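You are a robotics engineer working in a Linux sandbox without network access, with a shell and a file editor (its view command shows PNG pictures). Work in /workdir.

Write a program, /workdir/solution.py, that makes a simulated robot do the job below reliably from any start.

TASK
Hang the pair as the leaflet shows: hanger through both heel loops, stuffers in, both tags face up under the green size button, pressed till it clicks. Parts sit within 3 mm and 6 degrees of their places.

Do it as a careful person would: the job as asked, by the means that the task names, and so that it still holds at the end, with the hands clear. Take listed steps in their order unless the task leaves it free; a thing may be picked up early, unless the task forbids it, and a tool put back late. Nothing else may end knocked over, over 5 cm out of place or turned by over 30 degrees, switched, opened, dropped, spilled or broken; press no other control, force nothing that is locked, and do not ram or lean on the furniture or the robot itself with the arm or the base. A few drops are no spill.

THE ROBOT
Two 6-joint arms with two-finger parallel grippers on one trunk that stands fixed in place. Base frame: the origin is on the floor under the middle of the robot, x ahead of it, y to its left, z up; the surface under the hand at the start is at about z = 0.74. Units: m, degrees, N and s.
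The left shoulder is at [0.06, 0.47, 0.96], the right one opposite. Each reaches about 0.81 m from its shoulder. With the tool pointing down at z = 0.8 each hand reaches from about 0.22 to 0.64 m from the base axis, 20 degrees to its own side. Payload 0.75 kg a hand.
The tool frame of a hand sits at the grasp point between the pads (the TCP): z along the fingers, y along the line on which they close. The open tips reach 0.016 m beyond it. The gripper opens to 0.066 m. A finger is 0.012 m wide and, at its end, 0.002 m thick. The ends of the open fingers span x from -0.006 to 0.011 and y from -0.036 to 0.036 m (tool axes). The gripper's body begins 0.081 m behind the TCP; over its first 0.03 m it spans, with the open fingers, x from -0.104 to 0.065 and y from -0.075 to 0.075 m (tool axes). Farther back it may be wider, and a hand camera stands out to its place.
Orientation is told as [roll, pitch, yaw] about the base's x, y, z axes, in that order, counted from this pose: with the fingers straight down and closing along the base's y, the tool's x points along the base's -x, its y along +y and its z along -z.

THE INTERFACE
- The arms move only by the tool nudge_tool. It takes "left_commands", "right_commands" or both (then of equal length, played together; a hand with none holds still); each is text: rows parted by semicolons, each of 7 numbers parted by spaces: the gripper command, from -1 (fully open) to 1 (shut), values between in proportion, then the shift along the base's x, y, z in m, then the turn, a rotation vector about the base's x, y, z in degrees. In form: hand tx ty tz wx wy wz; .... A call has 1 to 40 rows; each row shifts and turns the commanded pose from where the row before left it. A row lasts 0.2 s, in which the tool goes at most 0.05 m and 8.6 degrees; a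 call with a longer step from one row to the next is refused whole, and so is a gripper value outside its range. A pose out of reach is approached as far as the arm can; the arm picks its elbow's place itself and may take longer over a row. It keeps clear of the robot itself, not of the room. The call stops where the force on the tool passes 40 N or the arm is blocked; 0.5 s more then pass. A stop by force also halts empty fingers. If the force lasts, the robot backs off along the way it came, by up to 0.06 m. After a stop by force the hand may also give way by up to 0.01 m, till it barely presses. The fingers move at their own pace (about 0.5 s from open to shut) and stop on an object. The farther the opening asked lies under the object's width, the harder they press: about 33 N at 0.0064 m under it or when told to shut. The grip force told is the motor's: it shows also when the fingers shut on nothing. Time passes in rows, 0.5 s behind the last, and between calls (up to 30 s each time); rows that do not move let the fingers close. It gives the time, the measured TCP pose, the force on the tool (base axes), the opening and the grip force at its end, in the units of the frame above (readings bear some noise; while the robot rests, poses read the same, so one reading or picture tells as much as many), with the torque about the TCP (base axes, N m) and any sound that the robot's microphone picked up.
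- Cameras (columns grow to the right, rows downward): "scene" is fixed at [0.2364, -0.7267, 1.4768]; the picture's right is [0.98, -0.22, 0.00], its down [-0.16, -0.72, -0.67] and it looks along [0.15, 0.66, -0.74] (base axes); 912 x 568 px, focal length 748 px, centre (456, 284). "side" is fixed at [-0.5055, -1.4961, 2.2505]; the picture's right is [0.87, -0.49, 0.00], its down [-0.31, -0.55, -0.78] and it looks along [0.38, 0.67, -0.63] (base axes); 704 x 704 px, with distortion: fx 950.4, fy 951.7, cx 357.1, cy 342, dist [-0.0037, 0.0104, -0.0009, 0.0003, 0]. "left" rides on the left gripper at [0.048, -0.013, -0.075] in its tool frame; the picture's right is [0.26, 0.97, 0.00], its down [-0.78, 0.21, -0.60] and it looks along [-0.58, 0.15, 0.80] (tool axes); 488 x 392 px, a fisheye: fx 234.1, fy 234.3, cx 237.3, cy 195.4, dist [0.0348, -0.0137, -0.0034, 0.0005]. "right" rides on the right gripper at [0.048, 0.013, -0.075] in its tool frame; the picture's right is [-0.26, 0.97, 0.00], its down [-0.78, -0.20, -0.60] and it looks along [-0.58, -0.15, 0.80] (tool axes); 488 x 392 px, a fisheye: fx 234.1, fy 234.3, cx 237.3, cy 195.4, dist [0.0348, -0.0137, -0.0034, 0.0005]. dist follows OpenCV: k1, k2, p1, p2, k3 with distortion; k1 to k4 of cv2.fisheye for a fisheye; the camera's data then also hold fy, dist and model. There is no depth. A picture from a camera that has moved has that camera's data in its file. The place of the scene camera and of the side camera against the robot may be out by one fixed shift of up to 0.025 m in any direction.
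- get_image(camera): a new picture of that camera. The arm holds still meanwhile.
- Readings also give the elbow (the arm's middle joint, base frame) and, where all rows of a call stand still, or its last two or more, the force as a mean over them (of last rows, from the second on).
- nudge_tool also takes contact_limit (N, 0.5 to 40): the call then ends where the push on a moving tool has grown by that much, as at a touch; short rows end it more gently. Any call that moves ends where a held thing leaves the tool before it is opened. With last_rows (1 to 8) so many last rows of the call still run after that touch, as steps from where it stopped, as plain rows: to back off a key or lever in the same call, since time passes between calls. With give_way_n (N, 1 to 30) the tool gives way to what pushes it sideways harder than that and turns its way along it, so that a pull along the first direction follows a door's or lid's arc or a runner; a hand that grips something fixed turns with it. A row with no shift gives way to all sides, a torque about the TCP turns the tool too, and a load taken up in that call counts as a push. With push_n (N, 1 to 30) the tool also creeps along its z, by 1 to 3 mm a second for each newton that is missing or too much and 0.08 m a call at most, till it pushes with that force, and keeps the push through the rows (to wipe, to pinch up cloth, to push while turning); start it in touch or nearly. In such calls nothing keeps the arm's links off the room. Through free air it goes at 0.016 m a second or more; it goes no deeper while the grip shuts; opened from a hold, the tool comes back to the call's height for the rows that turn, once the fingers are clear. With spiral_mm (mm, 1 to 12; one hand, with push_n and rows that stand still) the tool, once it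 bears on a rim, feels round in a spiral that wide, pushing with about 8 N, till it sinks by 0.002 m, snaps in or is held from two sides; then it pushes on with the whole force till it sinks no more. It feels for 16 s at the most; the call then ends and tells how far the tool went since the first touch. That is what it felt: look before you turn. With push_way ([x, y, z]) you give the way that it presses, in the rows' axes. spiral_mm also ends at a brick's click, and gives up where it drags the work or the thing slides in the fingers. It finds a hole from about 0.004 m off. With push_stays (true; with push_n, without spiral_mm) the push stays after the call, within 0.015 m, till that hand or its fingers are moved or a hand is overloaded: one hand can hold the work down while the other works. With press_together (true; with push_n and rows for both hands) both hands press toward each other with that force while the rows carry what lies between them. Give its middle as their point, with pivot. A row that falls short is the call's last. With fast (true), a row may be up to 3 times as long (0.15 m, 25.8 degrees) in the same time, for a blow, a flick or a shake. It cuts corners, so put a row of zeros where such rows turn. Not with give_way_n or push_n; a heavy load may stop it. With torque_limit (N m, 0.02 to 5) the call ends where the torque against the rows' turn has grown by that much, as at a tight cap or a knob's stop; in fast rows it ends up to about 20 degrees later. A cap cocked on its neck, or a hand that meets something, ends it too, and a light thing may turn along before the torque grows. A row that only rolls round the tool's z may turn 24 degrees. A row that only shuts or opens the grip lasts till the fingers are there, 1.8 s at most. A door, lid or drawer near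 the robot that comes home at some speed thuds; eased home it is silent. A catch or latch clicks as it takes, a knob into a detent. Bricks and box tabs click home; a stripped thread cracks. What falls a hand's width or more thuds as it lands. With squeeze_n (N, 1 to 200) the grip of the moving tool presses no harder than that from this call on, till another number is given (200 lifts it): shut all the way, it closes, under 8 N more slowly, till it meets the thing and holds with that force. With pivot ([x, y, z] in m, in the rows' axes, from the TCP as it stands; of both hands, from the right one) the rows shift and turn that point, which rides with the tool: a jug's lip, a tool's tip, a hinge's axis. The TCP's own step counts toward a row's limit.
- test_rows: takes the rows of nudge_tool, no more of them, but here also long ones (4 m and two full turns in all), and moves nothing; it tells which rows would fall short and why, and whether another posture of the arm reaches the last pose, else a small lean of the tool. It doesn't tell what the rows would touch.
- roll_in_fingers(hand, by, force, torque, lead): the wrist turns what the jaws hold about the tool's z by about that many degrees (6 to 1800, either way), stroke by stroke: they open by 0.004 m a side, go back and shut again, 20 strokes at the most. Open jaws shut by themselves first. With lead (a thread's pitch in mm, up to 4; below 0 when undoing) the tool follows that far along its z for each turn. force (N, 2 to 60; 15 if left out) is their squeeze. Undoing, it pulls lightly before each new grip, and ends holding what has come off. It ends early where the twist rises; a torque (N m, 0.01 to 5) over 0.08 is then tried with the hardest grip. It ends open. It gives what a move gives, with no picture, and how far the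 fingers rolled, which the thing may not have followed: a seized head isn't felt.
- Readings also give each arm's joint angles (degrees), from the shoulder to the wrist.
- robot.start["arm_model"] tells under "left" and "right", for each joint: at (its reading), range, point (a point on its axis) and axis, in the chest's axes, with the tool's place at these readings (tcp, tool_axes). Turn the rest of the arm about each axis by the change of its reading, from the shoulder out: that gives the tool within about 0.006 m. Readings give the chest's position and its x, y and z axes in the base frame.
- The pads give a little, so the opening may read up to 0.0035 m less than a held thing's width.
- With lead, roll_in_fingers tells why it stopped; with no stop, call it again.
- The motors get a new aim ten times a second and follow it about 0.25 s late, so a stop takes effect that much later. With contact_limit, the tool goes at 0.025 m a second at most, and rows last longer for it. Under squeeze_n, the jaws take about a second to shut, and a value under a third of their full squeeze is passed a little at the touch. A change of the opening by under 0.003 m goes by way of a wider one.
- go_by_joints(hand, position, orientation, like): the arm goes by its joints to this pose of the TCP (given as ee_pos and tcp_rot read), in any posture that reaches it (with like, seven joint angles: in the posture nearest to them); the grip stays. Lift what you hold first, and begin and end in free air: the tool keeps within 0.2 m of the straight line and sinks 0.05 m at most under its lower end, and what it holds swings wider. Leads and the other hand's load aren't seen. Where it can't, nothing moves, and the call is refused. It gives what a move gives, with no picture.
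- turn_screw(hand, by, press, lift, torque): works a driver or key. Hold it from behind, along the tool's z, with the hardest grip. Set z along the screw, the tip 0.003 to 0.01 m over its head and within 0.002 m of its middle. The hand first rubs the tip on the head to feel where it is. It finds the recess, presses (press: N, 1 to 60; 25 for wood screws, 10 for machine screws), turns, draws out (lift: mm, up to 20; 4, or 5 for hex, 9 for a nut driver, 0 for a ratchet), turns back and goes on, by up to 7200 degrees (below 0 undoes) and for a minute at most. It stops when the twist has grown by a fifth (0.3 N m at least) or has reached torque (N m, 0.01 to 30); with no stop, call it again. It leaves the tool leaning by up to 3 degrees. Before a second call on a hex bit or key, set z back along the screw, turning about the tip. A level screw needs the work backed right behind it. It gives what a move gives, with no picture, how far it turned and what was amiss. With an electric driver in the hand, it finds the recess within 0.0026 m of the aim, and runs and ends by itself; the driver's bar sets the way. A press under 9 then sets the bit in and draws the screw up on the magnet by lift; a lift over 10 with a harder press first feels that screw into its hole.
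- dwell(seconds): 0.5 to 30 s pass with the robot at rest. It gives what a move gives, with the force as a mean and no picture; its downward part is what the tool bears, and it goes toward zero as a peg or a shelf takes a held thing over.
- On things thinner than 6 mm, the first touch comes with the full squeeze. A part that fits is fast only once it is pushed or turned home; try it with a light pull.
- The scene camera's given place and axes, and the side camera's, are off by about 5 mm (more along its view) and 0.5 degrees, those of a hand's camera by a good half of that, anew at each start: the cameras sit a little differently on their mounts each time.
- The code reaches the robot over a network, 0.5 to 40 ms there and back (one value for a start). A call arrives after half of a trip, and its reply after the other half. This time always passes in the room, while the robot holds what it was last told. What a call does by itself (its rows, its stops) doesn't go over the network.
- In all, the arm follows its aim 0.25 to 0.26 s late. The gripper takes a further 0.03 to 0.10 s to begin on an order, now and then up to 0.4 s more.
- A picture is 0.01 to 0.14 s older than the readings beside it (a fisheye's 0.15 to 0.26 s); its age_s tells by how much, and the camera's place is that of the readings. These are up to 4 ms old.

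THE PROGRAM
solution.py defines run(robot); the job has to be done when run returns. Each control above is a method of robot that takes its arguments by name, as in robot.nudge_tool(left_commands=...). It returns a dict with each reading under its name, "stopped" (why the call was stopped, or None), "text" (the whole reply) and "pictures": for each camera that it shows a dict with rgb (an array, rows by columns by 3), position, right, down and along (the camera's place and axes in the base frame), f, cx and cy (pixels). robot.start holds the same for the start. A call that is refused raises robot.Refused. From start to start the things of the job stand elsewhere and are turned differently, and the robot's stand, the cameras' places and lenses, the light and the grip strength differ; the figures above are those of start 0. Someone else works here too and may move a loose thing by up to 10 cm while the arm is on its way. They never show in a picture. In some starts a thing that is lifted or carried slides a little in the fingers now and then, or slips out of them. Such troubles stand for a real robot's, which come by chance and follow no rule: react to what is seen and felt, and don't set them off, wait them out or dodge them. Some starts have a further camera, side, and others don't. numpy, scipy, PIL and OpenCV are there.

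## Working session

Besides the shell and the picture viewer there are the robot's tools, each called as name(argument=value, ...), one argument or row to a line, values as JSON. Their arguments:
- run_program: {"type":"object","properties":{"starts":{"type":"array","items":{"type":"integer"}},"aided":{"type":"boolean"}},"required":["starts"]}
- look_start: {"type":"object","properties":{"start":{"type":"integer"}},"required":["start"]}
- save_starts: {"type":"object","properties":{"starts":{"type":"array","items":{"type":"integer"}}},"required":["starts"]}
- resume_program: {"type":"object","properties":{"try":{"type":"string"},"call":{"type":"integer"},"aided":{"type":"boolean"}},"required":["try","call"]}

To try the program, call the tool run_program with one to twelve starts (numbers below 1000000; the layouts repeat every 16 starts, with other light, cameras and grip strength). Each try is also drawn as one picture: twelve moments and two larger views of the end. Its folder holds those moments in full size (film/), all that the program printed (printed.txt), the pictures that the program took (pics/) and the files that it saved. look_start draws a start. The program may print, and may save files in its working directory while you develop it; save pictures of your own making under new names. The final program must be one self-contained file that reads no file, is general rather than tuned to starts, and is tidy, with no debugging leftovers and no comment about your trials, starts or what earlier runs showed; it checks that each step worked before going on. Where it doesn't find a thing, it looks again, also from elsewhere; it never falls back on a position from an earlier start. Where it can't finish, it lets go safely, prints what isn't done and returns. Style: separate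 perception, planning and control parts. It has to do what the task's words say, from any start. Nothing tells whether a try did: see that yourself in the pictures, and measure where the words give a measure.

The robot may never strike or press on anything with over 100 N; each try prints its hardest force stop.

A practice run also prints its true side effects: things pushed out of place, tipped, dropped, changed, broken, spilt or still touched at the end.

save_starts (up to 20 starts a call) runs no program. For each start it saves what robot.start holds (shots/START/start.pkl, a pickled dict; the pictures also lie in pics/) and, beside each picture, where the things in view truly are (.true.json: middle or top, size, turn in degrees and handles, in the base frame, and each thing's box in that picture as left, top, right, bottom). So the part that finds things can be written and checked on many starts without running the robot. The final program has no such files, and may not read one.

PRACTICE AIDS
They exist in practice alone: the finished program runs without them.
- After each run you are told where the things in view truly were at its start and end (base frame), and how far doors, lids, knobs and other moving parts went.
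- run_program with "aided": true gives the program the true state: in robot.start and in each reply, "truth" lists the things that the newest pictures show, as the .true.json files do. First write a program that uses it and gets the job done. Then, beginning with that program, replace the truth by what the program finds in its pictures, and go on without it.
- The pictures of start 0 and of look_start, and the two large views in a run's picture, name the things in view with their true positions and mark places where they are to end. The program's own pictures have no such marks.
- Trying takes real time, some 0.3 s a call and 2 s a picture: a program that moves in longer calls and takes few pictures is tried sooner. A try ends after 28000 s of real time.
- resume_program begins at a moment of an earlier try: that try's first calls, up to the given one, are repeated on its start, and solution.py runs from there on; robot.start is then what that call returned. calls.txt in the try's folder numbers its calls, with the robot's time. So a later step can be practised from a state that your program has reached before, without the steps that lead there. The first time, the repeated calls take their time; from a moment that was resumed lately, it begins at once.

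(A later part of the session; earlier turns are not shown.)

```bash
cd /workdir; ls; ls src dev; wc -l src/*.py; cat src/00_head.py src/10_arm.py
```

```text
dev
pics
runs
shots
solution.py
src
start0
v
dev:
aerr.py
ba.py
e1.py
e2.py
e3.py
e4.py
e5.py
exlib.py
fall.py
fing.py
fjig.py
frest.py
fshoe.py
fshoe2.py
leaf.py
lib.py
mont.py
old30.py
plot.py
shapes.py
t1.py
t2.py
t3.py
t4.py
t5.py
t6.py
t7.py
tl.py

src:
00_head.py
10_arm.py
20_mesh.py
25_parts.py
30_camera.py
40_belief.py
45_detect.py
50_eyes.py
60_plan.py
  125 src/00_head.py
   80 src/10_arm.py
  130 src/20_mesh.py
  178 src/25_parts.py
  303 src/30_camera.py
  165 src/40_belief.py
  116 src/45_detect.py
  139 src/50_eyes.py
  238 src/60_plan.py
 1474 total
"""Hang a pair of trainers on a studded hanger, as the leaflet shows.

The file has four parts: models (arm, parts), perception (edge fitting into one Gaussian
estimate of arms, cameras and things), planning (grasps, relays, paths) and control (moves,
visual servoing, the steps of the job).  Lengths are in metres and angles in radians, except
in the shapes of the parts (millimetres) and where a name or comment says degrees.
"""
import os

os.environ.setdefault("OMP_NUM_THREADS", "1")
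os.environ.setdefault("OPENBLAS_NUM_THREADS", "1")

import itertools
import math
from dataclasses import dataclass, field

import cv2
import numpy as np
from scipy.spatial.transform import Rotation

MM = 0.001
DEG = math.pi / 180
TABLE_Z = 0.74
HANDS = ("left", "right")
UP = np.array([0.0, 0.0, 1.0])


# ======================================================================================
# Geometry
# ======================================================================================

def rot(vector):
    """Rotation matrix of a rotation vector."""
    return cv2.Rodrigues(np.asarray(vector, float))[0]


def rotvec(matrix):
    return Rotation.from_matrix(matrix).as_rotvec()


def rot_x(a):
    c, s = math.cos(a), math.sin(a)
    return np.array([[1, 0, 0], [0, c, -s], [0, s, c]])


def rot_y(a):
    c, s = math.cos(a), math.sin(a)
    return np.array([[c, 0, s], [0, 1, 0], [-s, 0, c]])


def rot_z(a):
    c, s = math.cos(a), math.sin(a)
    return np.array([[c, -s, 0], [s, c, 0], [0, 0, 1]])


def frame(position=(0, 0, 0), rotation=None):
    pose = np.eye(4)
    pose[:3, 3] = position
    if rotation is not None:
        pose[:3, :3] = rotation
    return pose


def flat(x, y, z=0.0, yaw=0.0):
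    """A level pose."""
    return frame((x, y, z), rot_z(yaw))


def inverse(pose):
    return frame(-pose[:3, :3].T @ pose[:3, 3], pose[:3, :3].T)


def apply(pose, points):
    return np.asarray(points) @ pose[:3, :3].T + pose[:3, 3]


def shifted(pose, shift):
    return frame(pose[:3, 3] + shift, pose[:3, :3])


def raised(pose, height):
    return shifted(pose, UP * height)


def twisted(pose, twist):
    """The pose shifted by twist[:3] and turned about its own origin by twist[3:]."""
    return frame(pose[:3, 3] + twist[:3], rot(twist[3:]) @ pose[:3, :3])


def twist_between(start, end):
    return np.r_[end[:3, 3] - start[:3, 3], rotvec(end[:3, :3] @ start[:3, :3].T)]


def yaw_of(pose):
    return math.atan2(pose[1, 0], pose[0, 0])


def tilt_of(pose):
    return math.acos(min(1.0, max(-1.0, pose[2, 2])))


def wrap(angle, period=2 * math.pi):
    return (angle + period / 2) % period - period / 2


def unit(vectors):
    return vectors / (np.linalg.norm(vectors, axis=-1, keepdims=True) + 1e-12)


def skew(v):
    return np.array([[0, -v[2], v[1]], [v[2], 0, -v[0]], [-v[1], v[0], 0]])


def lever(offset):
    """Maps a twist about one point to the same motion told about a point `offset` away."""
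    matrix = np.eye(6)
    matrix[:3, 3:] = -skew(offset)
    return matrix


def orthonormal(matrix):
    u, _, vt = np.linalg.svd(matrix)
    return u @ vt


# ======================================================================================
# Models: the arms
# ======================================================================================

SHOULDER = np.array([0.06, 0.47, 0.96])
UPPER_ARM = np.array([0.06, 0.0, 0.3])
FOREARM = 0.3
HAND_LENGTH = 0.1997
FULL_GAP = 0.066
FINGERTIP = np.array([3.6, 0.0, 15.0]) * MM
TOOL_DOWN = np.diag([-1.0, 1.0, -1.0])

# Joint ranges that the plans keep to.  The elbow's lower end keeps the arm short of full stretch.
JOINT_LOW = np.array([-135, -100, 30, -110, 12, -171]) * DEG
JOINT_HIGH = np.array([135, 66, 170, 110, 122, 171]) * DEG


class Linkage:
    """Kinematics of one arm: waist, shoulder, elbow, forearm roll, wrist bend, wrist roll."""

    def __init__(self, hand):
        self.side = 1 if hand == "left" else -1
        self.shoulder = SHOULDER * (1, self.side, 1)

    def chain(self, joints):
        """The elbow, the wrist, the joint axes and the tool's pose."""
        waist = rot_z(joints[0])
        upper = waist @ rot_y(joints[1])
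        fore = upper @ rot_y(joints[2]) @ rot_z(joints[3])
        tool = fore @ rot_y(joints[4]) @ rot_z(joints[5])
        elbow = self.shoulder + upper @ UPPER_ARM
        wrist = elbow + FOREARM * fore[:, 2]
        axes = np.array([UP, waist[:, 1], waist[:, 1], fore[:, 2], fore[:, 1], tool[:, 2]])
        return elbow, wrist, axes, frame(wrist + HAND_LENGTH * tool[:, 2], tool)

    def forward(self, joints):
        return self.chain(joints)[3]

    def jacobian(self, joints):
        elbow, wrist, axes, tool = self.chain(joints)
        arms = tool[:3, 3] - np.array([self.shoulder, self.shoulder, elbow, wrist, wrist, wrist])
        return np.c_[np.cross(axes, arms), axes].T

    def solve(self, poses):
        """Joint angles for one tool pose or an array of them; at full stretch if out of reach."""
        wrist = poses[..., :3, 3] - HAND_LENGTH * poses[..., :3, 2] - self.shoulder
        upper, crank = np.linalg.norm(UPPER_ARM), math.atan2(UPPER_ARM[0], UPPER_ARM[2])
        span = np.clip(np.linalg.norm(wrist, axis=-1), 0.02, upper + FOREARM - 1e-9)
        waist = np.arctan2(wrist[..., 1], wrist[..., 0])
        elbow = np.arccos((span ** 2 - upper ** 2 - FOREARM ** 2) / (2 * upper * FOREARM)) + crank
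        shoulder = (np.arctan2(np.hypot(wrist[..., 0], wrist[..., 1]), wrist[..., 2]) - crank
                    - np.arccos((span ** 2 + upper ** 2 - FOREARM ** 2) / (2 * upper * span)))
        cw, sw = np.cos(waist)[..., None], np.sin(waist)[..., None]
        cf, sf = np.cos(shoulder + elbow)[..., None], np.sin(shoulder + elbow)[..., None]
        out = cw * poses[..., 0, :3] + sw * poses[..., 1, :3]
        y = cw * poses[..., 1, :3] - sw * poses[..., 0, :3]
        x, z = cf * out - sf * poses[..., 2, :3], sf * out + cf * poses[..., 2, :3]
        return np.stack([waist, shoulder, elbow, np.arctan2(y[..., 2], x[..., 2]),
                         np.arccos(np.clip(z[..., 2], -1, 1)), np.arctan2(z[..., 1], -z[..., 0])], -1)


def joint_room(joints):
    """The least angle by which the joints lie inside their ranges."""
    return np.minimum(joints - JOINT_LOW, JOINT_HIGH - joints).min(axis=-1)


def read_pose(reply, hand):
    turn = Rotation.from_euler("xyz", reply[hand + "_tcp_rot"], degrees=True).as_matrix()
    return frame(reply[hand + "_ee_pos"], turn @ TOOL_DOWN)


def camera_mount(hand):
    """Nominal pose of a hand's camera in the tool frame."""
    side = 1 if hand == "left" else -1
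    axes = np.array([[0.2559 * side, -0.7756, -0.5771],
                     [0.9667, 0.2053 * side, 0.1527 * side],
                     [0.0, -0.5970, 0.8023]])
    return frame((0.048, -0.0125 * side, -0.075), orthonormal(axes))
```

```bash
cd /workdir; cat src/20_mesh.py src/25_parts.py
```

```text
# ======================================================================================
# Models: meshes
# ======================================================================================

# Colours of the materials; they are used relative to each other, so a colour cast does no harm.
PALETTE = {
    "table": (74, 107, 92), "white": (221, 215, 207), "metal": (169, 166, 172),
    "blue": (35, 60, 90), "black": (47, 46, 47), "wood": (144, 110, 77),
    "kraft": (207, 168, 114), "print": (105, 83, 70), "cloth": (155, 177, 199),
    "purple": (136, 120, 176), "lining": (52, 45, 81), "sole": (147, 144, 151),
    "pulp": (135, 127, 114), "green": (32, 87, 44), "lit green": (79, 154, 94),
    "yellow": (198, 170, 52), "red": (181, 59, 59), "steel": (144, 140, 144), "unknown": (0, 0, 0),
}
MATERIAL = {name: index for index, name in enumerate(PALETTE)}


class Mesh:
    """Triangles with materials, joined from lofts given in millimetres."""

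    def __init__(self, lofts):
        starts = np.cumsum([0] + [len(v) for v, _, _ in lofts])
        self.vertices = np.vstack([v for v, _, _ in lofts]) * MM
        self.faces = np.vstack([f + s for (_, f, _), s in zip(lofts, starts)])
        self.materials = np.concatenate([m for _, _, m in lofts])
        a, b, c = self.vertices[self.faces].transpose(1, 0, 2)
        self.normals = unit(np.cross(b - a, c - a))
        self.offsets = np.sum(self.normals * a, axis=1)
        pairs = np.sort(self.faces[:, [0, 1, 1, 2, 2, 0]].reshape(-1, 2), axis=1)
        order = np.lexsort(pairs.T)
        self.edges = pairs[order[::2]]
        self.edge_faces = order.reshape(-1, 2) // 3
        one, other = self.edge_faces.T
        crease = np.sum(self.normals[one] * self.normals[other], axis=1) < 0.5
        self.marked = crease | (self.materials[one] != self.materials[other])
        self.centre = (self.vertices.min(0) + self.vertices.max(0)) / 2
        self.radius = np.linalg.norm(self.vertices - self.centre, axis=1).max()

    def placed(self, pose):
        """The mesh at a pose, as a loft for joining it to others."""
        return apply(pose, self.vertices) / MM, self.faces, self.materials

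    def surface(self, spacing):
        """Points all over the surface, about one in each cube of that side."""
        corners = self.vertices[self.faces]
        longest = np.linalg.norm(corners - np.roll(corners, 1, axis=1), axis=2).max(axis=1)
        steps = np.ceil(1.5 * longest / spacing).astype(int)
        clouds = []
        for count in np.unique(steps):
            a, b = np.triu_indices(count + 1)
            shares = np.c_[a, b - a, count - b] / count
            clouds.append((shares @ corners[steps == count]).reshape(-1, 3))
        points = np.vstack(clouds)
        points = points[np.argsort(-np.linalg.norm(points - self.centre, axis=1))]
        cubes = np.floor(points / spacing).astype(np.int64) @ (1, 1 << 16, 1 << 32)
        return points[np.unique(cubes, return_index=True)[1]]


def loft(rings, material, capped=True):
    """Closed surface through rings of points.  The material is one name, or one entry for
    each of first cap, bands and last cap: a name, or a list of names round the ring.  Without
    caps the last ring joins the first."""
    rings = np.asarray(rings, float)
    count, size = rings.shape[:2]
    vertices = rings.reshape(-1, 3)
    here, ahead = np.arange(size), (np.arange(size) + 1) % size
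    strips = []
    for k in range(count - 1 if capped else count):
        low, high = k * size, (k + 1) % count * size
        strips.append(np.r_[np.c_[low + here, low + ahead, high + ahead],
                            np.c_[low + here, high + ahead, high + here]])
    if capped:
        vertices = np.vstack([vertices, rings[0].mean(0), rings[-1].mean(0)])
        hub, last = np.full(size, count * size), (count - 1) * size
        strips = [np.c_[hub, ahead, here]] + strips + [np.c_[hub + 1, last + here, last + ahead]]
    names = [material] * len(strips) if isinstance(material, str) else material
    materials = [np.resize([MATERIAL[m] for m in np.atleast_1d(name)], len(strip))
                 for name, strip in zip(names, strips)]
    faces = np.vstack(strips)
    if np.linalg.det(vertices[faces]).sum() < 0:
        faces = faces[:, ::-1]
    return vertices, faces, np.concatenate(materials)


def level(outline, z):
    outline = np.asarray(outline, float)
    return np.c_[outline, np.full(len(outline), z)]


def prism(outline, bottom, top, material):
    return loft([level(outline, bottom), level(outline, top)], material)


def pierced(outline, hole, bottom, top, material):
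    """A plate with a hole; the two outlines have their points in matching order."""
    rings = [level(hole, bottom), level(outline, bottom), level(outline, top), level(hole, top)]
    return loft(rings, material, capped=False)


def box(x0, x1, y0, y1, bottom, top, material):
    return prism([(x0, y0), (x1, y0), (x1, y1), (x0, y1)], bottom, top, material)


def oval(x, y, half_x, half_y=None, power=2.0, size=16):
    angles = (np.arange(size) + 0.5) * 2 * math.pi / size
    round_ = np.c_[np.cos(angles), np.sin(angles)]
    shape = np.sign(round_) * np.abs(round_) ** (2 / power)
    outward = 2 / (1 + math.cos(math.pi / size))
    return shape * (half_x, half_y or half_x) * outward + (x, y)


def turned(x, y, profile, material, size=16):
    """Body of revolution from (radius, height) pairs."""
    return loft([level(oval(x, y, radius, size=size), z) for radius, z in profile], material)


def tube(path, radius, material, across=UP, size=8):
    path = np.asarray(path, float)
    along = unit(np.gradient(path, axis=0))
    side = unit(np.cross(along, across))
    section = oval(0, 0, radius, size=size)
    rings = (path[:, None] + section[:, :1] * side[:, None]
             + section[:, 1:] * np.cross(along, side)[:, None])
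    return loft(rings, material)


def mirrored(half):
    """A whole outline from its half on the side of positive y."""
    return list(half) + [(x, -y) for x, y in reversed(half)]


# ======================================================================================
# Models: the parts (millimetres)
# ======================================================================================

def finger_mesh(side, material, grow=0.0):
    """One finger in the tool frame, with its tip at y = 0."""
    sections = [(15.0, -1.4, 8.7, 0.0, 1.4), (-38.3, -20.7, 19.2, 5.4, 24.8),
                (-46.1, -23.5, 26.2, 6.2, 26.3), (-50.2, -25.0, 27.5, 6.6, 26.3),
                (-58.6, -28.1, 24.0, 7.4, 26.3)]
    rings = [level([(back - grow, side * (inner - grow)), (front + grow, side * (inner - grow)),
                    (front + grow, side * (outer + grow)), (back - grow, side * (outer + grow))], z)
             for z, back, front, inner, outer in sections]
    rings[0][:, 2] += grow
    return Mesh([loft(rings, material), box(-24, 26, side * 3, side * 26, -90, -53, "unknown")])


def hand_mesh():
    """The gripper's body, camera and wrist in the tool frame."""
    return Mesh([box(-104, 40, -75, 75, -125, -81, "unknown"),
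                 box(30, 66, -35, 35, -110, -73, "unknown"),
                 box(-45, 45, -40, 40, -235, -125, "unknown")])


def jig_mesh():
    """Origin on the table under the middle of the pins, x toward the shoes."""
    base = [(-92, -60), (-2.4, -60), (-2.4, 60), (-92, 60)]
    lofts = [loft([level(base, 0), level(base, 5.3)], ["unknown", "table", "metal"]),
             box(-71.6, -12.6, -19.4, 19.4, 5.3, 62, "blue"),
             box(-82, 6.7, -24, 24, 62, 70, "white")]
    for side in (-1, 1):
        lofts += [box(-41, -15.3, side * 24.2, side * 50, 62, 74, "white"),
                  turned(0, side * 13, [(2.6, 70.01), (2.6, 78), (1.2, 81)], "steel", 10)]
    return Mesh(lofts)


def hanger_mesh():
    """Origin under the plate between its holes, x toward the bar."""
    plate = np.array([(17, 0), (17, 13), (17, 22.1), (8, 22.1), (3, 22.1), (-6, 22.1), (-9.3, 17.4),
                      (-12.7, 12.8), (-16, 8.1), (-16, 0), (-3.5, 0), (3.5, 0)])
    hole = np.roll(oval(0, 13, 3.15, size=12), 1, axis=0)
    hook = [(-56 - 13 * math.sin(a), 13 * math.cos(a) - 13) for a in np.linspace(0, math.pi, 9)]
    lofts = [prism(mirrored([(-16, 8.1), (-38, 8.1), (-44, 2.5)]), 0, 4, "black"),
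             tube([(18, -60, 2), (18, 60, 2)], 1.9, "black"),
             tube(level([(-43, 0)] + hook + [(-50.2, -26)], 2), 1.9, "black", size=6),
             turned(-28.1, 0, [(3.4, 4), (3.4, 14.4), (2.4, 17)], "black", 10)]
    for side in (-1, 1):
        lofts += [pierced(plate * (1, side), hole * (1, side), 0, 4, "black"),
                  turned(18, side * 60, [(1.9, 0.7), (1.9, 6.2)], "black", 8)]
    return Mesh(lofts)


def tag_mesh(material):
    """Origin under the hole, the tail toward -x."""
    outline = mirrored([(9.2, 4), (9.2, 17.8), (7, 20), (0, 20), (-12, 20), (-46.7, 20), (-48.9, 17.8)])
    lofts = [pierced(outline, oval(0, 0, 4.3, size=14), 0, 1, material)]
    if material == "kraft":
        lofts.append(prism(oval(-24.8, 0, 13.3, size=20), 1, 1.05, "print"))
    else:
        lofts.append(box(-31, -21, -13.5, 13.5, 1, 1.05, "steel"))
    return Mesh(lofts)


def rest_mesh():
    """The board with the pedestals of the tags and the hanger."""
    return Mesh([box(-39.8, 39.8, -130, 130, 0, 7.7, "wood"), box(-20, 20, -45, -25, 7.7, 22, "wood"),
                 box(-20, 20, -110, -90, 7.7, 22, "wood"), box(-36, 30, 57, 73, 7.7, 22, "wood")])


def button_mesh(side, top):
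    return Mesh([turned(0, 0, [(9.3, 0), (9.3, 15.4), (8.5, 16)], [side, side, top, top])])


def stuffer_mesh():
    """Origin under the middle, x along the longer width."""
    profile = [(3.5, 0), (0, 4.2), (0, 57), (1.3, 61.3), (4.9, 64)]
    return Mesh([loft([level(oval(0, 0, 19.8 - inset, 15.4 - inset, 2.38, 20), z)
                       for inset, z in profile], "pulp")])


# The left shoe's skin: rings from the sole up over the collar and down to the insole.  A row
# holds a ring's Fourier terms: x in cos 0..3, sin 1..2; y in sin 1..4, cos 0..2; z in cos 0..4.
SHOE_X = [(88.5, 83.1, 1.4, -1.5, -0.5, -0.3), (86.7, 84.0, 1.7, 1.0, -1.3, -0.1),
          (88.3, 82.4, -0.2, 0.3, -0.6, 0.1), (86.2, 77.9, -0.3, 2.1, -1.1, 0.3),
          (69.3, 67.1, 2.4, -1.7, -0.5, 0.3), (57.2, 48.0, -1.1, 0.6, 0.4, -0.1),
          (47.2, 38.0, 0.6, -2.0, 0.0, -0.4), (44.4, 37.1, -0.8, -1.6, -0.9, -0.3),
          (42.7, 34.4, 0.8, -1.1, 0.2, -0.2), (44.9, 30.0, 2.3, 0.9, 0.1, 0.3),
          (48.0, 31.5, 0.0, -1.5, 0.0, 0.0)]
SHOE_Y = [(32.7, 6.1, 5.7, -1.6, -1.0, 0.7, 0.8), (38.3, 2.5, 7.1, -1.7, 0.2, -0.4, -1.2),
          (36.1, 2.0, 6.6, -2.2, 0.3, -0.6, -1.1), (34.9, 1.1, 5.0, -2.9, 0.0, -0.3, -1.6),
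          (34.1, 3.5, 5.7, 1.0, 0.3, 0.2, -1.1), (29.8, 2.1, 7.9, 0.8, 0.1, -0.1, -0.2),
          (28.1, -0.7, 0.8, -0.6, 0.2, 0.2, 0.2), (28.5, 0.5, 1.1, 0.2, -0.1, 0.3, -0.1),
          (23.3, 1.4, 1.1, 0.2, -0.1, -0.2, 0.3), (21.2, 0.9, 2.2, 0.4, -0.3, 0.0, -0.2),
          (21.6, 0.0, 2.4, 0.0, 0.0, 0.0, 0.0)]
SHOE_Z = [(3.2, 4.6, 1.6, 0.2, 0.2), (5.7, 2.3, 2.9, 1.8, 1.0), (19.5, -2.5, 3.1, 1.2, 0.1),
          (30.2, -3.0, 7.8, -2.8, -2.7), (39.4, 2.1, 3.7, 0.0, 0.4), (60.8, -1.6, -2.0, -2.4, 0.8),
          (66.6, 5.0, 7.2, -1.3, -2.0), (68.5, 6.9, 9.5, 1.0, -1.7), (73.7, 3.7, 7.1, 1.4, -1.3),
          (69.6, 4.3, 8.1, 0.9, -0.7), (20.0, 0.0, 0.0, 0.0, 0.0)]
SHOE_LOOP = [(4.9, 43.6), (4.1, 60.6), (-3.5, 67.6), (-6.4, 70.4), (-7.1, 77.0), (-2.6, 82.2),
             (3.4, 81.6), (6.6, 77.4), (7.7, 69.6), (8.4, 58.1)]
SHOE_STRAP = [(93.0, -30.5, 35.2), (92.6, -30.6, 60.3), (93.7, -18.1, 73.2), (96.6, 0.9, 75.1),
              (94.2, 20.6, 71.5), (91.6, 32.2, 59.2), (91.9, 34.9, 37.1)]


def shoe_mesh(side):
    """Origin on the table under the heel loop, x toward the toe; side is 1 for the left shoe."""
    size = 28
    angles = np.outer(np.arange(5), np.arange(size)) * 2 * math.pi / size
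    cos, sin = np.cos(angles), np.sin(angles)
    rings = np.stack([SHOE_X @ np.r_[cos[:4], sin[1:3]], side * (SHOE_Y @ np.r_[sin[1:], cos[:3]]),
                      SHOE_Z @ cos], axis=-1)

    def heel(width, rear, front, border=1):
        return [rear if k < width else "unknown" if k < width + border else front
                for k in np.abs(np.arange(size) + 0.5 - size / 2)]

    collar = heel(10, "purple", "cloth")
    skin = loft(rings, ["unknown", "sole", "sole", heel(4, "purple", "cloth", 3), "cloth", "cloth", "cloth",
                        collar, collar, collar, heel(10, "lining", "unknown"), "lining"])
    path = np.array(SHOE_LOOP)
    out = unit(np.gradient(path, axis=0)) @ [[0, 0.5], [-0.5, 0]]
    loop = loft([[(a[0], -4.8, a[1]), (a[0], 4.8, a[1]), (b[0], 4.8, b[1]), (b[0], -4.8, b[1])]
                 for a, b in zip(path + out, path - out)], "cloth")
    path = np.array(SHOE_STRAP) * (1, side, 1)
    out = unit((path - (0, 0, 30)) * (0, 1, 1))
    half = 9 * ((1, 0, 0) - 0.38 * out * np.maximum(out[:, 2:], 0.3))
    strap = loft(np.stack([path - half, path + half, path + half - 5 * out, path - half - 5 * out], 1), "cloth")
    return Mesh([skin, loop, strap])


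@dataclass(eq=False)
class Kind:
    """A sort of thing: its shape, the materials to look for, the turn after which it looks the
    same, and how far the shape may be off the real one."""
    name: str
    mesh: Mesh
    colours: tuple
    period: float = 2 * math.pi
    roughness: float = 0.25 * MM
    skin: np.ndarray = field(init=False)
    hull: np.ndarray = field(init=False)

    def __post_init__(self):
        self.skin = self.mesh.surface(1.5 * MM)
        self.hull = self.mesh.surface(max(4 * MM, self.mesh.radius / 12))


ROUND = 1e-6
JIG = Kind("jig", jig_mesh(), ("blue", "white", "metal"), roughness=0.35 * MM)
REST = Kind("rest", rest_mesh(), ("wood", "kraft"), roughness=0.5 * MM)
HANGER = Kind("hanger", hanger_mesh(), ("black",))
KRAFT_TAG = Kind("kraft tag", tag_mesh("kraft"), ("kraft",))
BARCODE_TAG = Kind("barcode tag", tag_mesh("white"), ("white",))
LEFT_SHOE = Kind("left shoe", shoe_mesh(1), ("cloth", "purple", "lining"), roughness=0.5 * MM)
RIGHT_SHOE = Kind("right shoe", shoe_mesh(-1), ("cloth", "purple", "lining"), roughness=0.5 * MM)
STUFFER = Kind("stuffer", stuffer_mesh(), ("pulp",), period=math.pi)
BUTTON = Kind("green button", button_mesh("green", "lit green"), ("green", "lit green"), period=ROUND)
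OTHER_BUTTONS = [Kind(colour + " button", button_mesh(colour, colour), (colour,), period=ROUND)
                 for colour in ("yellow", "red")]
SHOES = (LEFT_SHOE, RIGHT_SHOE)

FINGERS = [finger_mesh(side, "black") for side in (-1, 1)]
FINGER_MASKS = [finger_mesh(side, "unknown", grow=0.5) for side in (-1, 1)]
HAND = hand_mesh()

# The robot's own deck, which overhangs the table.
DECK_EDGE, DECK_TOP = 0.18, 0.835
DECK = Mesh([box(-200, DECK_EDGE / MM, -600, 600, 785, DECK_TOP / MM, "unknown")])


def place(x, y, z, yaw=0):
    """A level pose given in millimetres and degrees."""
    return flat(x * MM, y * MM, z * MM, yaw * DEG)


# Where the rest offers its parts.
ON_REST = {HANGER: place(17.1, 65, 22), KRAFT_TAG: place(20, -35.3, 22), BARCODE_TAG: place(20, -100.3, 22)}
```

```bash
cd /workdir; cat src/30_camera.py src/40_belief.py
```

```text
# ======================================================================================
# Perception: pictures and the edges of models in them
# ======================================================================================

def shade_features(rgb):
    """Log brightness (weighted down, as shading changes it) and two log colour ratios."""
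    logs = np.log(np.asarray(rgb, np.float32) + 14)
    return logs @ np.float32([[0.13, 0.71, -0.41], [0.19, -0.71, -0.41], [0.07, 0.0, 0.82]])


PALETTE_FEATURES = shade_features(list(PALETTE.values()))


class Picture:
    """An image with its lens model; points are given in the camera's frame."""

    def __init__(self, data):
        self.rgb = np.ascontiguousarray(data["rgb"])
        self.smooth = cv2.GaussianBlur(self.rgb.astype(np.float32), (0, 0), 0.6)
        self.features = shade_features(self.smooth)
        self.coarse_features = cv2.pyrDown(self.features)
        self.height, self.width = self.rgb.shape[:2]
        self.focal = np.array([data["f"], data.get("fy", data["f"])])
        self.centre = np.array([data["cx"], data["cy"]])
        self.fisheye = data.get("model") == "fisheye"
        self.dist = np.array(data.get("dist", np.zeros(5)), float)
        axes = np.array([data["right"], data["down"], data["along"]], float).T
        self.told_pose = frame(data["position"], orthonormal(axes))

    def _bend(self, angle):
        k, square = self.dist, angle * angle
        return 1 + square * (k[0] + square * (k[1] + square * (k[2] + square * k[3])))

    def _distort(self, plane):
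        (x, y), k = plane.T, self.dist
        square = x * x + y * y
        gain = 1 + square * (k[0] + square * (k[1] + square * k[4]))
        return np.c_[x * gain + 2 * k[2] * x * y + k[3] * (square + 2 * x * x),
                     y * gain + k[2] * (square + 2 * y * y) + 2 * k[3] * x * y]

    def project(self, points):
        if self.fisheye:
            radius = np.hypot(points[:, 0], points[:, 1]) + 1e-12
            angle = np.minimum(np.arctan2(radius, points[:, 2]), 1.5)
            plane = points[:, :2] * (angle * self._bend(angle) / radius)[:, None]
        else:
            plane = points[:, :2] / np.maximum(points[:, 2:], 1e-3)
            plane = self._distort(np.clip(plane, -1.5, 1.5))
        return plane * self.focal + self.centre

    def rays(self, pixels):
        bent = (np.asarray(pixels, float) - self.centre) / self.focal
        if self.fisheye:
            radius = np.hypot(bent[:, 0], bent[:, 1]) + 1e-12
            angle = radius
            for _ in range(4):
                angle = radius / self._bend(angle)
            return np.c_[bent * (np.sin(angle) / radius)[:, None], np.cos(angle)]
        plane = bent
        for _ in range(3):
            plane = plane + bent - self._distort(plane)
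        return unit(np.c_[plane, np.ones(len(plane))])

    def shows(self, pixels, margin=4):
        inside = np.all((pixels > margin) & (pixels < (self.width - margin, self.height - margin)), 1)
        if self.fisheye:
            inside &= np.linalg.norm(pixels - self.centre, axis=1) < 1.03 * self.focal[0] - margin
        return inside

    def colours(self, pixels):
        """Colours at a 2-D array of pixel places."""
        return cv2.remap(self.smooth, np.float32(pixels), None, cv2.INTER_LINEAR,
                         borderMode=cv2.BORDER_REPLICATE)


def cast(rays, bodies, ground):
    """Depth and material that rays from the camera meet.  Bodies are (mesh, pose) in the
    camera's frame, ground is the pose of the table's plane."""
    slope = rays @ ground[:3, 2]
    depth = np.where(slope < -0.05, (ground[:3, 3] @ ground[:3, 2]) / np.minimum(slope, -0.05), 9.0)
    material = np.where(depth < 9.0, MATERIAL["table"], MATERIAL["unknown"])
    for mesh, pose in bodies:
        centre = apply(pose, mesh.centre)
        near = np.flatnonzero(centre @ centre - np.maximum(rays @ centre, 0) ** 2 < mesh.radius ** 2)
        eye = inverse(pose)[:3, 3]
        heights = mesh.normals @ eye - mesh.offsets
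        front = np.flatnonzero(heights > 1e-7)
        if not len(near) or not len(front):
            continue
        corners = (mesh.vertices - eye)[mesh.faces[front]]
        walls = np.float32(unit(np.cross(np.roll(corners, -1, axis=1), corners)).transpose(1, 2, 0))
        for chunk in np.array_split(near, 1 + len(near) * len(front) // 60000):
            local = np.float32(rays[chunk] @ pose[:3, :3])
            inside = np.minimum(np.minimum(local @ walls[0], local @ walls[1]), local @ walls[2])
            ray, face = np.divmod(np.flatnonzero(inside > -1e-7), len(front))
            face = front[face]
            reach = heights[face] / np.maximum(-np.sum(local[ray] * mesh.normals[face], 1), 1e-9)
            order = np.argsort(-reach)
            ray, face, reach = chunk[ray[order]], face[order], reach[order]
            closer = reach < depth[ray]
            depth[ray[closer]] = reach[closer]
            material[ray[closer]] = mesh.materials[face[closer]]
    return depth, material


class Outline:
    """Points along the edges of one body that should show as a change of material."""

    def __init__(self, picture, body, bodies, ground, spacing=2.0, most=260):
        mesh, pose = body
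        front = mesh.normals @ inverse(pose)[:3, 3] > mesh.offsets
        one, other = front[mesh.edge_faces.T]
        edges = mesh.edges[(one != other) | (mesh.marked & one)]
        ends = apply(pose, mesh.vertices)[edges]
        lengths = np.linalg.norm(np.diff(unit(ends), axis=1)[:, 0], axis=1) * picture.focal[0]
        run = np.cumsum(lengths)
        marks = np.arange(0.3, run[-1], max(spacing, run[-1] / (4 * most)))
        index = np.searchsorted(run, marks)
        share = (1 - (run[index] - marks) / lengths[index])[:, None]
        points = ends[index, 0] * (1 - share) + ends[index, 1] * share
        pixels = picture.project(points)
        keep = np.flatnonzero(picture.shows(pixels))
        along = unit(ends[index, 1] - ends[index, 0])
        normals = unit(picture.project(points + 1e-4 * along) - pixels) @ [[0, 1], [-1, 0]]
        depth, _ = cast(unit(points[keep]), bodies, ground)
        keep = keep[depth > np.linalg.norm(points[keep], axis=1) - 0.7 * MM]
        sides = np.vstack([pixels[keep] - 1.3 * normals[keep], pixels[keep] + 1.3 * normals[keep]])
        pairs = cast(picture.rays(sides), bodies, ground)[1].reshape(2, -1).T
        useful = np.flatnonzero((pairs[:, 0] != pairs[:, 1]) & np.all(pairs != MATERIAL["unknown"], 1))
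        if len(useful) > most:
            useful = useful[np.linspace(0, len(useful) - 1, most).astype(int)]
        keep = keep[useful]
        self.picture, self.pairs = picture, pairs[useful]
        self.points = apply(inverse(pose), points[keep])
        self.pixels, self.normals = pixels[keep], normals[keep]
        self.offsets = self.strengths = None

    def __len__(self):
        return len(self.points)

    def scan(self, reach):
        """Finds, across each edge, how well every place matches the expected contrast."""
        steps = np.arange(-reach - 2, reach + 3)
        lines = self.pixels[:, None] + steps[:, None] * self.normals[:, None]
        along = 0.8 * (self.normals @ [[0, 1], [-1, 0]])[:, None]
        colours = (self.picture.colours(lines - along) + self.picture.colours(lines + along)) / 2
        features = shade_features(colours)
        change = features[:, 2:] - features[:, :-2]
        expected = PALETTE_FEATURES[self.pairs[:, 1]] - PALETTE_FEATURES[self.pairs[:, 0]]
        size = np.linalg.norm(expected, axis=1)[:, None]
        match = np.maximum(np.sum(change * unit(expected)[:, None], axis=2), 0)
        agreement = match / (np.linalg.norm(change, axis=2) + 1e-6)
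        quality = (agreement ** 2 * np.tanh(match / (0.03 + 0.25 * size)))[:, 1:-1]
        slope = np.linalg.norm(colours[:, 2:] - colours[:, :-2], axis=2)
        before, peak, after = slope[:, :-2], slope[:, 1:-1], slope[:, 2:]
        crest = (peak >= before) & (peak > after)
        self.offsets = steps[2:-2] + np.where(
            crest, 0.5 * (after - before) / np.maximum(2 * peak - before - after, 1e-6), 0)
        self.strengths = quality * crest
        return self

    def moved(self, pose):
        """How far each point has gone across its edge with the body at this pose."""
        return np.sum((self.picture.project(apply(pose, self.points)) - self.pixels) * self.normals, 1)

    def matches(self, pose, width):
        """Misfit in pixels of each point to its likeliest edge, and the weight of that."""
        gaps = self.offsets - self.moved(pose)[:, None]
        weights = self.strengths * np.exp(-0.5 * (gaps / width) ** 2)
        best = np.argmax(weights, axis=1)[:, None]
        return np.take_along_axis(gaps, best, 1)[:, 0], np.take_along_axis(weights, best, 1)[:, 0]

    def gradient(self, pose):
        """Pixels across each edge for a twist of the body in its own frame."""
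        points = apply(pose, self.points)
        base = self.picture.project(points)
        across = np.array([np.sum((self.picture.project(points + 1e-5 * axis) - base) * self.normals, 1)
                           for axis in pose[:3, :3].T]).T / 1e-5
        return np.c_[across, np.cross(self.points, across)]

    def shift_scores(self, reach, coarse=1):
        """Mean edge match of the outline for every shift up to reach steps of coarse pixels."""
        features = self.picture.coarse_features if coarse > 1 else self.picture.features
        size = (2 * reach + 1, 2 * reach + 1)
        total = np.zeros(size, np.float32)
        chosen = np.linspace(0, len(self) - 1, min(len(self), 110)).astype(int)
        for pixel, normal, pair in zip(self.pixels[chosen] / coarse, self.normals[chosen], self.pairs[chosen]):
            a, b = (cv2.getRectSubPix(features, size, tuple(map(float, pixel + s * normal)))
                    for s in (-1.3, 1.3))
            expected = PALETTE_FEATURES[pair[1]] - PALETTE_FEATURES[pair[0]]
            contrast = math.sqrt(expected @ expected)
            change = b - a
            match = np.maximum(change.reshape(-1, 3) @ (expected / contrast), 0).reshape(size)
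            agreement = match * match / (np.einsum("ijk,ijk->ij", change, change) + 1e-9)
            total += agreement * np.tanh(match / (0.04 + 0.3 * contrast))
        return total / len(chosen)


@dataclass
class View:
    """A picture and what is expected in it, in the camera's frame."""
    picture: Picture
    ground: np.ndarray
    bodies: list

    def outline(self, mesh, pose):
        return Outline(self.picture, (mesh, pose), self.bodies + [(mesh, pose)], self.ground)


class EdgeFit:
    """The pose of a mesh that best matches a picture, given the covariance `spread` of a guess.

    `information` and `pull` are the picture's evidence on the twist from the guess, `score` is
    the mean match of the `count` visible edge points, `surprise` the twist's squared distance."""

    FEWEST = 14

    def __init__(self, view, mesh, guess, spread, roughness):
        self.view, self.mesh, self.guess, self.spread = view, mesh, guess, spread
        self.twist, self.score, self.surprise = np.zeros(6), 0.0, 0.0
        self.information, self.pull = np.zeros((6, 6)), np.zeros(6)
        self.pixel = np.linalg.norm(apply(guess, mesh.centre)) / view.picture.focal[0]
        self.slack = roughness / self.pixel
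        self.outline = view.outline(mesh, guess)
        self.width = 1.0

    @property
    def pose(self):
        return self.guess @ frame(self.twist[:3], rot(self.twist[3:]))

    @property
    def count(self):
        return len(self.outline)

    @property
    def merit(self):
        """The score, less what few points may score by chance."""
        return self.score - 0.6 / math.sqrt(self.count + 1)

    def _blur(self, spread):
        """How far, in pixels, the edges may be off with that covariance."""
        gradient = self.outline.gradient(self.guess)
        return math.sqrt(np.mean(np.sum((gradient @ spread) * gradient, axis=1)))

    def search(self):
        """Slides the outline over the picture to where it matches best."""
        if self.count < self.FEWEST:
            return self
        self.width = self._blur(self.spread)
        if self.width < 1.5:
            return self
        middle = self.outline.points.mean(axis=0)
        pixels = self.view.picture.project(apply(self.guess, middle + 1e-5 * np.eye(4, 3, -1)))
        slope = (pixels[1:] - pixels[0]).T / 1e-5 @ lever(middle)[:3]
        scatter = slope @ self.spread @ slope.T + np.eye(2)
        gain = self.spread @ slope.T @ np.linalg.inv(scatter)
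        self.width = self._blur(self.spread - gain @ slope @ self.spread)
        reach = 3 * math.sqrt(np.linalg.eigvalsh(scatter)[1])
        coarse = 2 if reach > 14 and self.mesh.radius / self.pixel > 28 else 1
        reach = int(min(reach / coarse + 1, 45))
        scores = cv2.GaussianBlur(self.outline.shift_scores(reach, coarse), (0, 0),
                                  float(np.clip(0.4 * self.width / coarse, 0.5, 2.0)))
        shifts = coarse * (np.argwhere(np.ones_like(scores))[:, ::-1] - reach)
        merit = scores.ravel() * np.exp(-0.02 * np.sum((shifts @ np.linalg.inv(scatter)) * shifts, axis=1))
        self.twist, self.score = gain @ shifts[np.argmax(merit)], merit.max()
        return self

    def refine(self):
        """Draws the edges onto those of the picture, with an ever narrower window."""
        narrowest = max(1.0, self.slack)
        width = float(np.clip(1.3 * self.width, 1.6 * narrowest, 8.0))
        while self.count >= self.FEWEST:
            if np.abs(self.outline.moved(self.pose)).mean() > 1.5:
                self.outline = self.view.outline(self.mesh, self.pose)
                if self.count < self.FEWEST:
                    break
            self.outline.scan(int(2 * width + 3))
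            for _ in range(2):
                self._step(width)
            if width == narrowest:
                self.score = self.outline.matches(self.pose, width)[1].mean()
                self.surprise = self.twist @ np.linalg.solve(self.spread, self.twist)
                return self
            width = max(narrowest, width / 1.5)
        self.score = 0.0
        return self

    def _step(self, width):
        """One Gauss-Newton step.  Each kind of edge may be biased, as blur and glare shift it."""
        gaps, weights = self.outline.matches(self.pose, width)
        gradient = self.outline.gradient(self.pose)
        low, high = self.outline.pairs.T
        kinds = np.minimum(low, high) * len(MATERIAL) + np.maximum(low, high)
        biases = (kinds[:, None] == np.unique(kinds)) * np.sign(high - low)[:, None]
        columns = np.c_[gradient, biases * math.hypot(0.25, 0.5 * self.slack)]
        weighted = columns.T * (weights / (0.8 * width) ** 2)
        normal, pull = weighted @ columns, weighted @ (gaps + gradient @ self.twist)
        hidden = normal[:6, 6:] @ np.linalg.inv(normal[6:, 6:] + np.eye(len(pull) - 6))
        self.information = normal[:6, :6] - hidden @ normal[6:, :6]
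        self.pull = pull[:6] - hidden @ pull[6:]
        self.twist = self.spread @ np.linalg.solve(np.eye(6) + self.information @ self.spread, self.pull)


# ======================================================================================
# Perception: one Gaussian estimate of arms, cameras and things
# ======================================================================================

def sigmas(shift, turn):
    """Six standard deviations from millimetres and degrees, each one number or three."""
    return np.r_[np.broadcast_to(shift, 3) * MM, np.broadcast_to(turn, 3) * DEG]


def carry(pose):
    """Maps the twist of a frame, in its own axes, to that of a frame fixed to it at this pose."""
    return np.kron(np.eye(2), pose[:3, :3].T) @ lever(pose[:3, 3])


class Belief:
    """An error-state Kalman filter over frames; each frame owns six of its slots."""

    def __init__(self):
        self.frames = []
        self.covariance = np.zeros((0, 0))

    def add(self, item, sigma):
        size = len(self.covariance)
        self.covariance = np.pad(self.covariance, (0, 6))
        self.covariance[size:, size:] = np.diag(np.square(sigma))
        self.frames.append(item)
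        return slice(size, size + 6)

    def spread(self, rows):
        return rows @ self.covariance @ rows.T

    def observe(self, rows, information, pull, noise):
        """Takes in evidence on the twist rows @ error, which is itself off by the noise."""
        cross = self.covariance @ rows.T
        gain = cross @ np.linalg.inv(np.eye(len(rows)) + information @ (rows @ cross + noise))
        self.covariance = self.covariance - gain @ information @ cross.T
        self.covariance = (self.covariance + self.covariance.T) / 2
        error = gain @ pull
        for item in self.frames:
            item.correct(error[item.slots])

    def fade(self, slots, keep, sigma):
        """Scales what is known of some slots by keep and adds fresh noise."""
        keep = np.broadcast_to(keep, 6)
        self.covariance[slots] *= keep[:, None]
        self.covariance[:, slots] *= keep
        self.covariance[slots, slots] += np.diag(np.square(sigma))


class Frame:
    """A pose relative to a parent (None for the room), with its error in its own axes."""

    def __init__(self, belief, local, sigma, parent=None):
        self.belief, self.local, self.parent = belief, local, parent
        self.slots = belief.add(self, sigma)

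    @property
    def pose(self):
        return self.local if self.parent is None else self.parent.pose @ self.local

    def correct(self, error):
        self.local = self.local @ frame(error[:3], rot(error[3:]))

    def rows(self):
        """The frame's twist for each slot of the belief."""
        rows = np.zeros((6, len(self.belief.covariance)))
        rows[:, self.slots] = np.eye(6)
        return rows if self.parent is None else rows + carry(self.local) @ self.parent.rows()

    def rows_from(self, other):
        """The same for its twist against another frame."""
        if other is None:
            return self.rows()
        return self.rows() - carry(inverse(other.pose) @ self.pose) @ other.rows()

    def loosen(self, sigma):
        self.belief.fade(self.slots, 1.0, sigma)

    def reset(self, local, sigma, parent=None):
        self.local, self.parent = local, parent
        self.belief.fade(self.slots, 0.0, sigma)

    def attach(self, parent):
        """From now on the frame moves with this parent."""
        change = np.eye(len(self.belief.covariance))
        change[self.slots] = self.rows_from(parent)
        self.belief.covariance = self.belief.spread(change)
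        self.local = self.pose if parent is None else inverse(parent.pose) @ self.pose
        self.parent = parent


class Joints(Frame):
    """The tool's pose by the joint readings and the estimated offsets of the joints."""

    def __init__(self, belief, linkage, readings):
        super().__init__(belief, None, np.array([1.0, 1.2, 1.5, 3.0, 3.0, 3.0]) * DEG)
        self.linkage, self.readings, self.offsets = linkage, readings, np.zeros(6)

    @property
    def pose(self):
        return self.linkage.forward(self.readings + self.offsets)

    def correct(self, error):
        self.offsets = self.offsets + error

    def rows(self):
        rows = np.zeros((6, len(self.belief.covariance)))
        rows[:, self.slots] = (np.kron(np.eye(2), self.pose[:3, :3].T)
                               @ self.linkage.jacobian(self.readings + self.offsets))
        return rows


class Tool(Frame):
    """A hand's true pose: that of its joints, and a small error that changes with the posture."""

    SIGMA = sigmas(1.6, 0.45)

    def __init__(self, belief, hand, reply):
        self.hand, self.linkage = hand, Linkage(hand)
        self.joints = Joints(belief, self.linkage, self.linkage.solve(read_pose(reply, hand)))
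        super().__init__(belief, np.eye(4), self.SIGMA, self.joints)
        self.gap = reply[hand + "_finger_gap"]
        self.camera = Frame(belief, camera_mount(hand), sigmas(3.0, 0.25), self)
        self.told_mount = inverse(read_pose(reply, hand)) @ Picture(reply["pictures"][hand]).told_pose
        self.finger_fits = 0

    def read(self, pose):
        """Takes a new reading of the tool's pose."""
        readings = self.linkage.solve(pose)
        keep = math.exp(-np.linalg.norm(readings - self.joints.readings) / (60 * DEG))
        self.joints.readings = readings
        self.local = frame(keep * self.local[:3, 3], rot(keep * rotvec(self.local[:3, :3])))
        self.belief.fade(self.slots, keep, self.SIGMA * math.sqrt(1 - keep * keep))

    def readings_for(self, poses):
        """What the joints will read when the tool truly is at these poses."""
        return self.linkage.solve(poses @ inverse(self.local)) - self.joints.offsets

    def fingers(self, meshes):
        """The fingers as bodies in the tool frame."""
        return [(mesh, frame((0, side * self.gap / 2, 0))) for mesh, side in zip(meshes, (-1, 1))]


class Thing(Frame):
    """A part in the room.  It is `found` while the pictures bear its pose out."""

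    def __init__(self, belief, kind):
        super().__init__(belief, np.eye(4), np.zeros(6))
        self.kind, self.found = kind, False

    @property
    def name(self):
        return self.kind.name

    @property
    def held(self):
        return isinstance(self.parent, Tool)

    def stand(self, parent, height, sigma):
        """The thing now lies level at this height over its parent (or the floor)."""
        self.attach(parent)
        self.local = flat(*self.local[:2, 3], height, yaw_of(self.local))
        self.belief.fade(self.slots, [1, 1, 0, 0, 0, 1], sigma)
```

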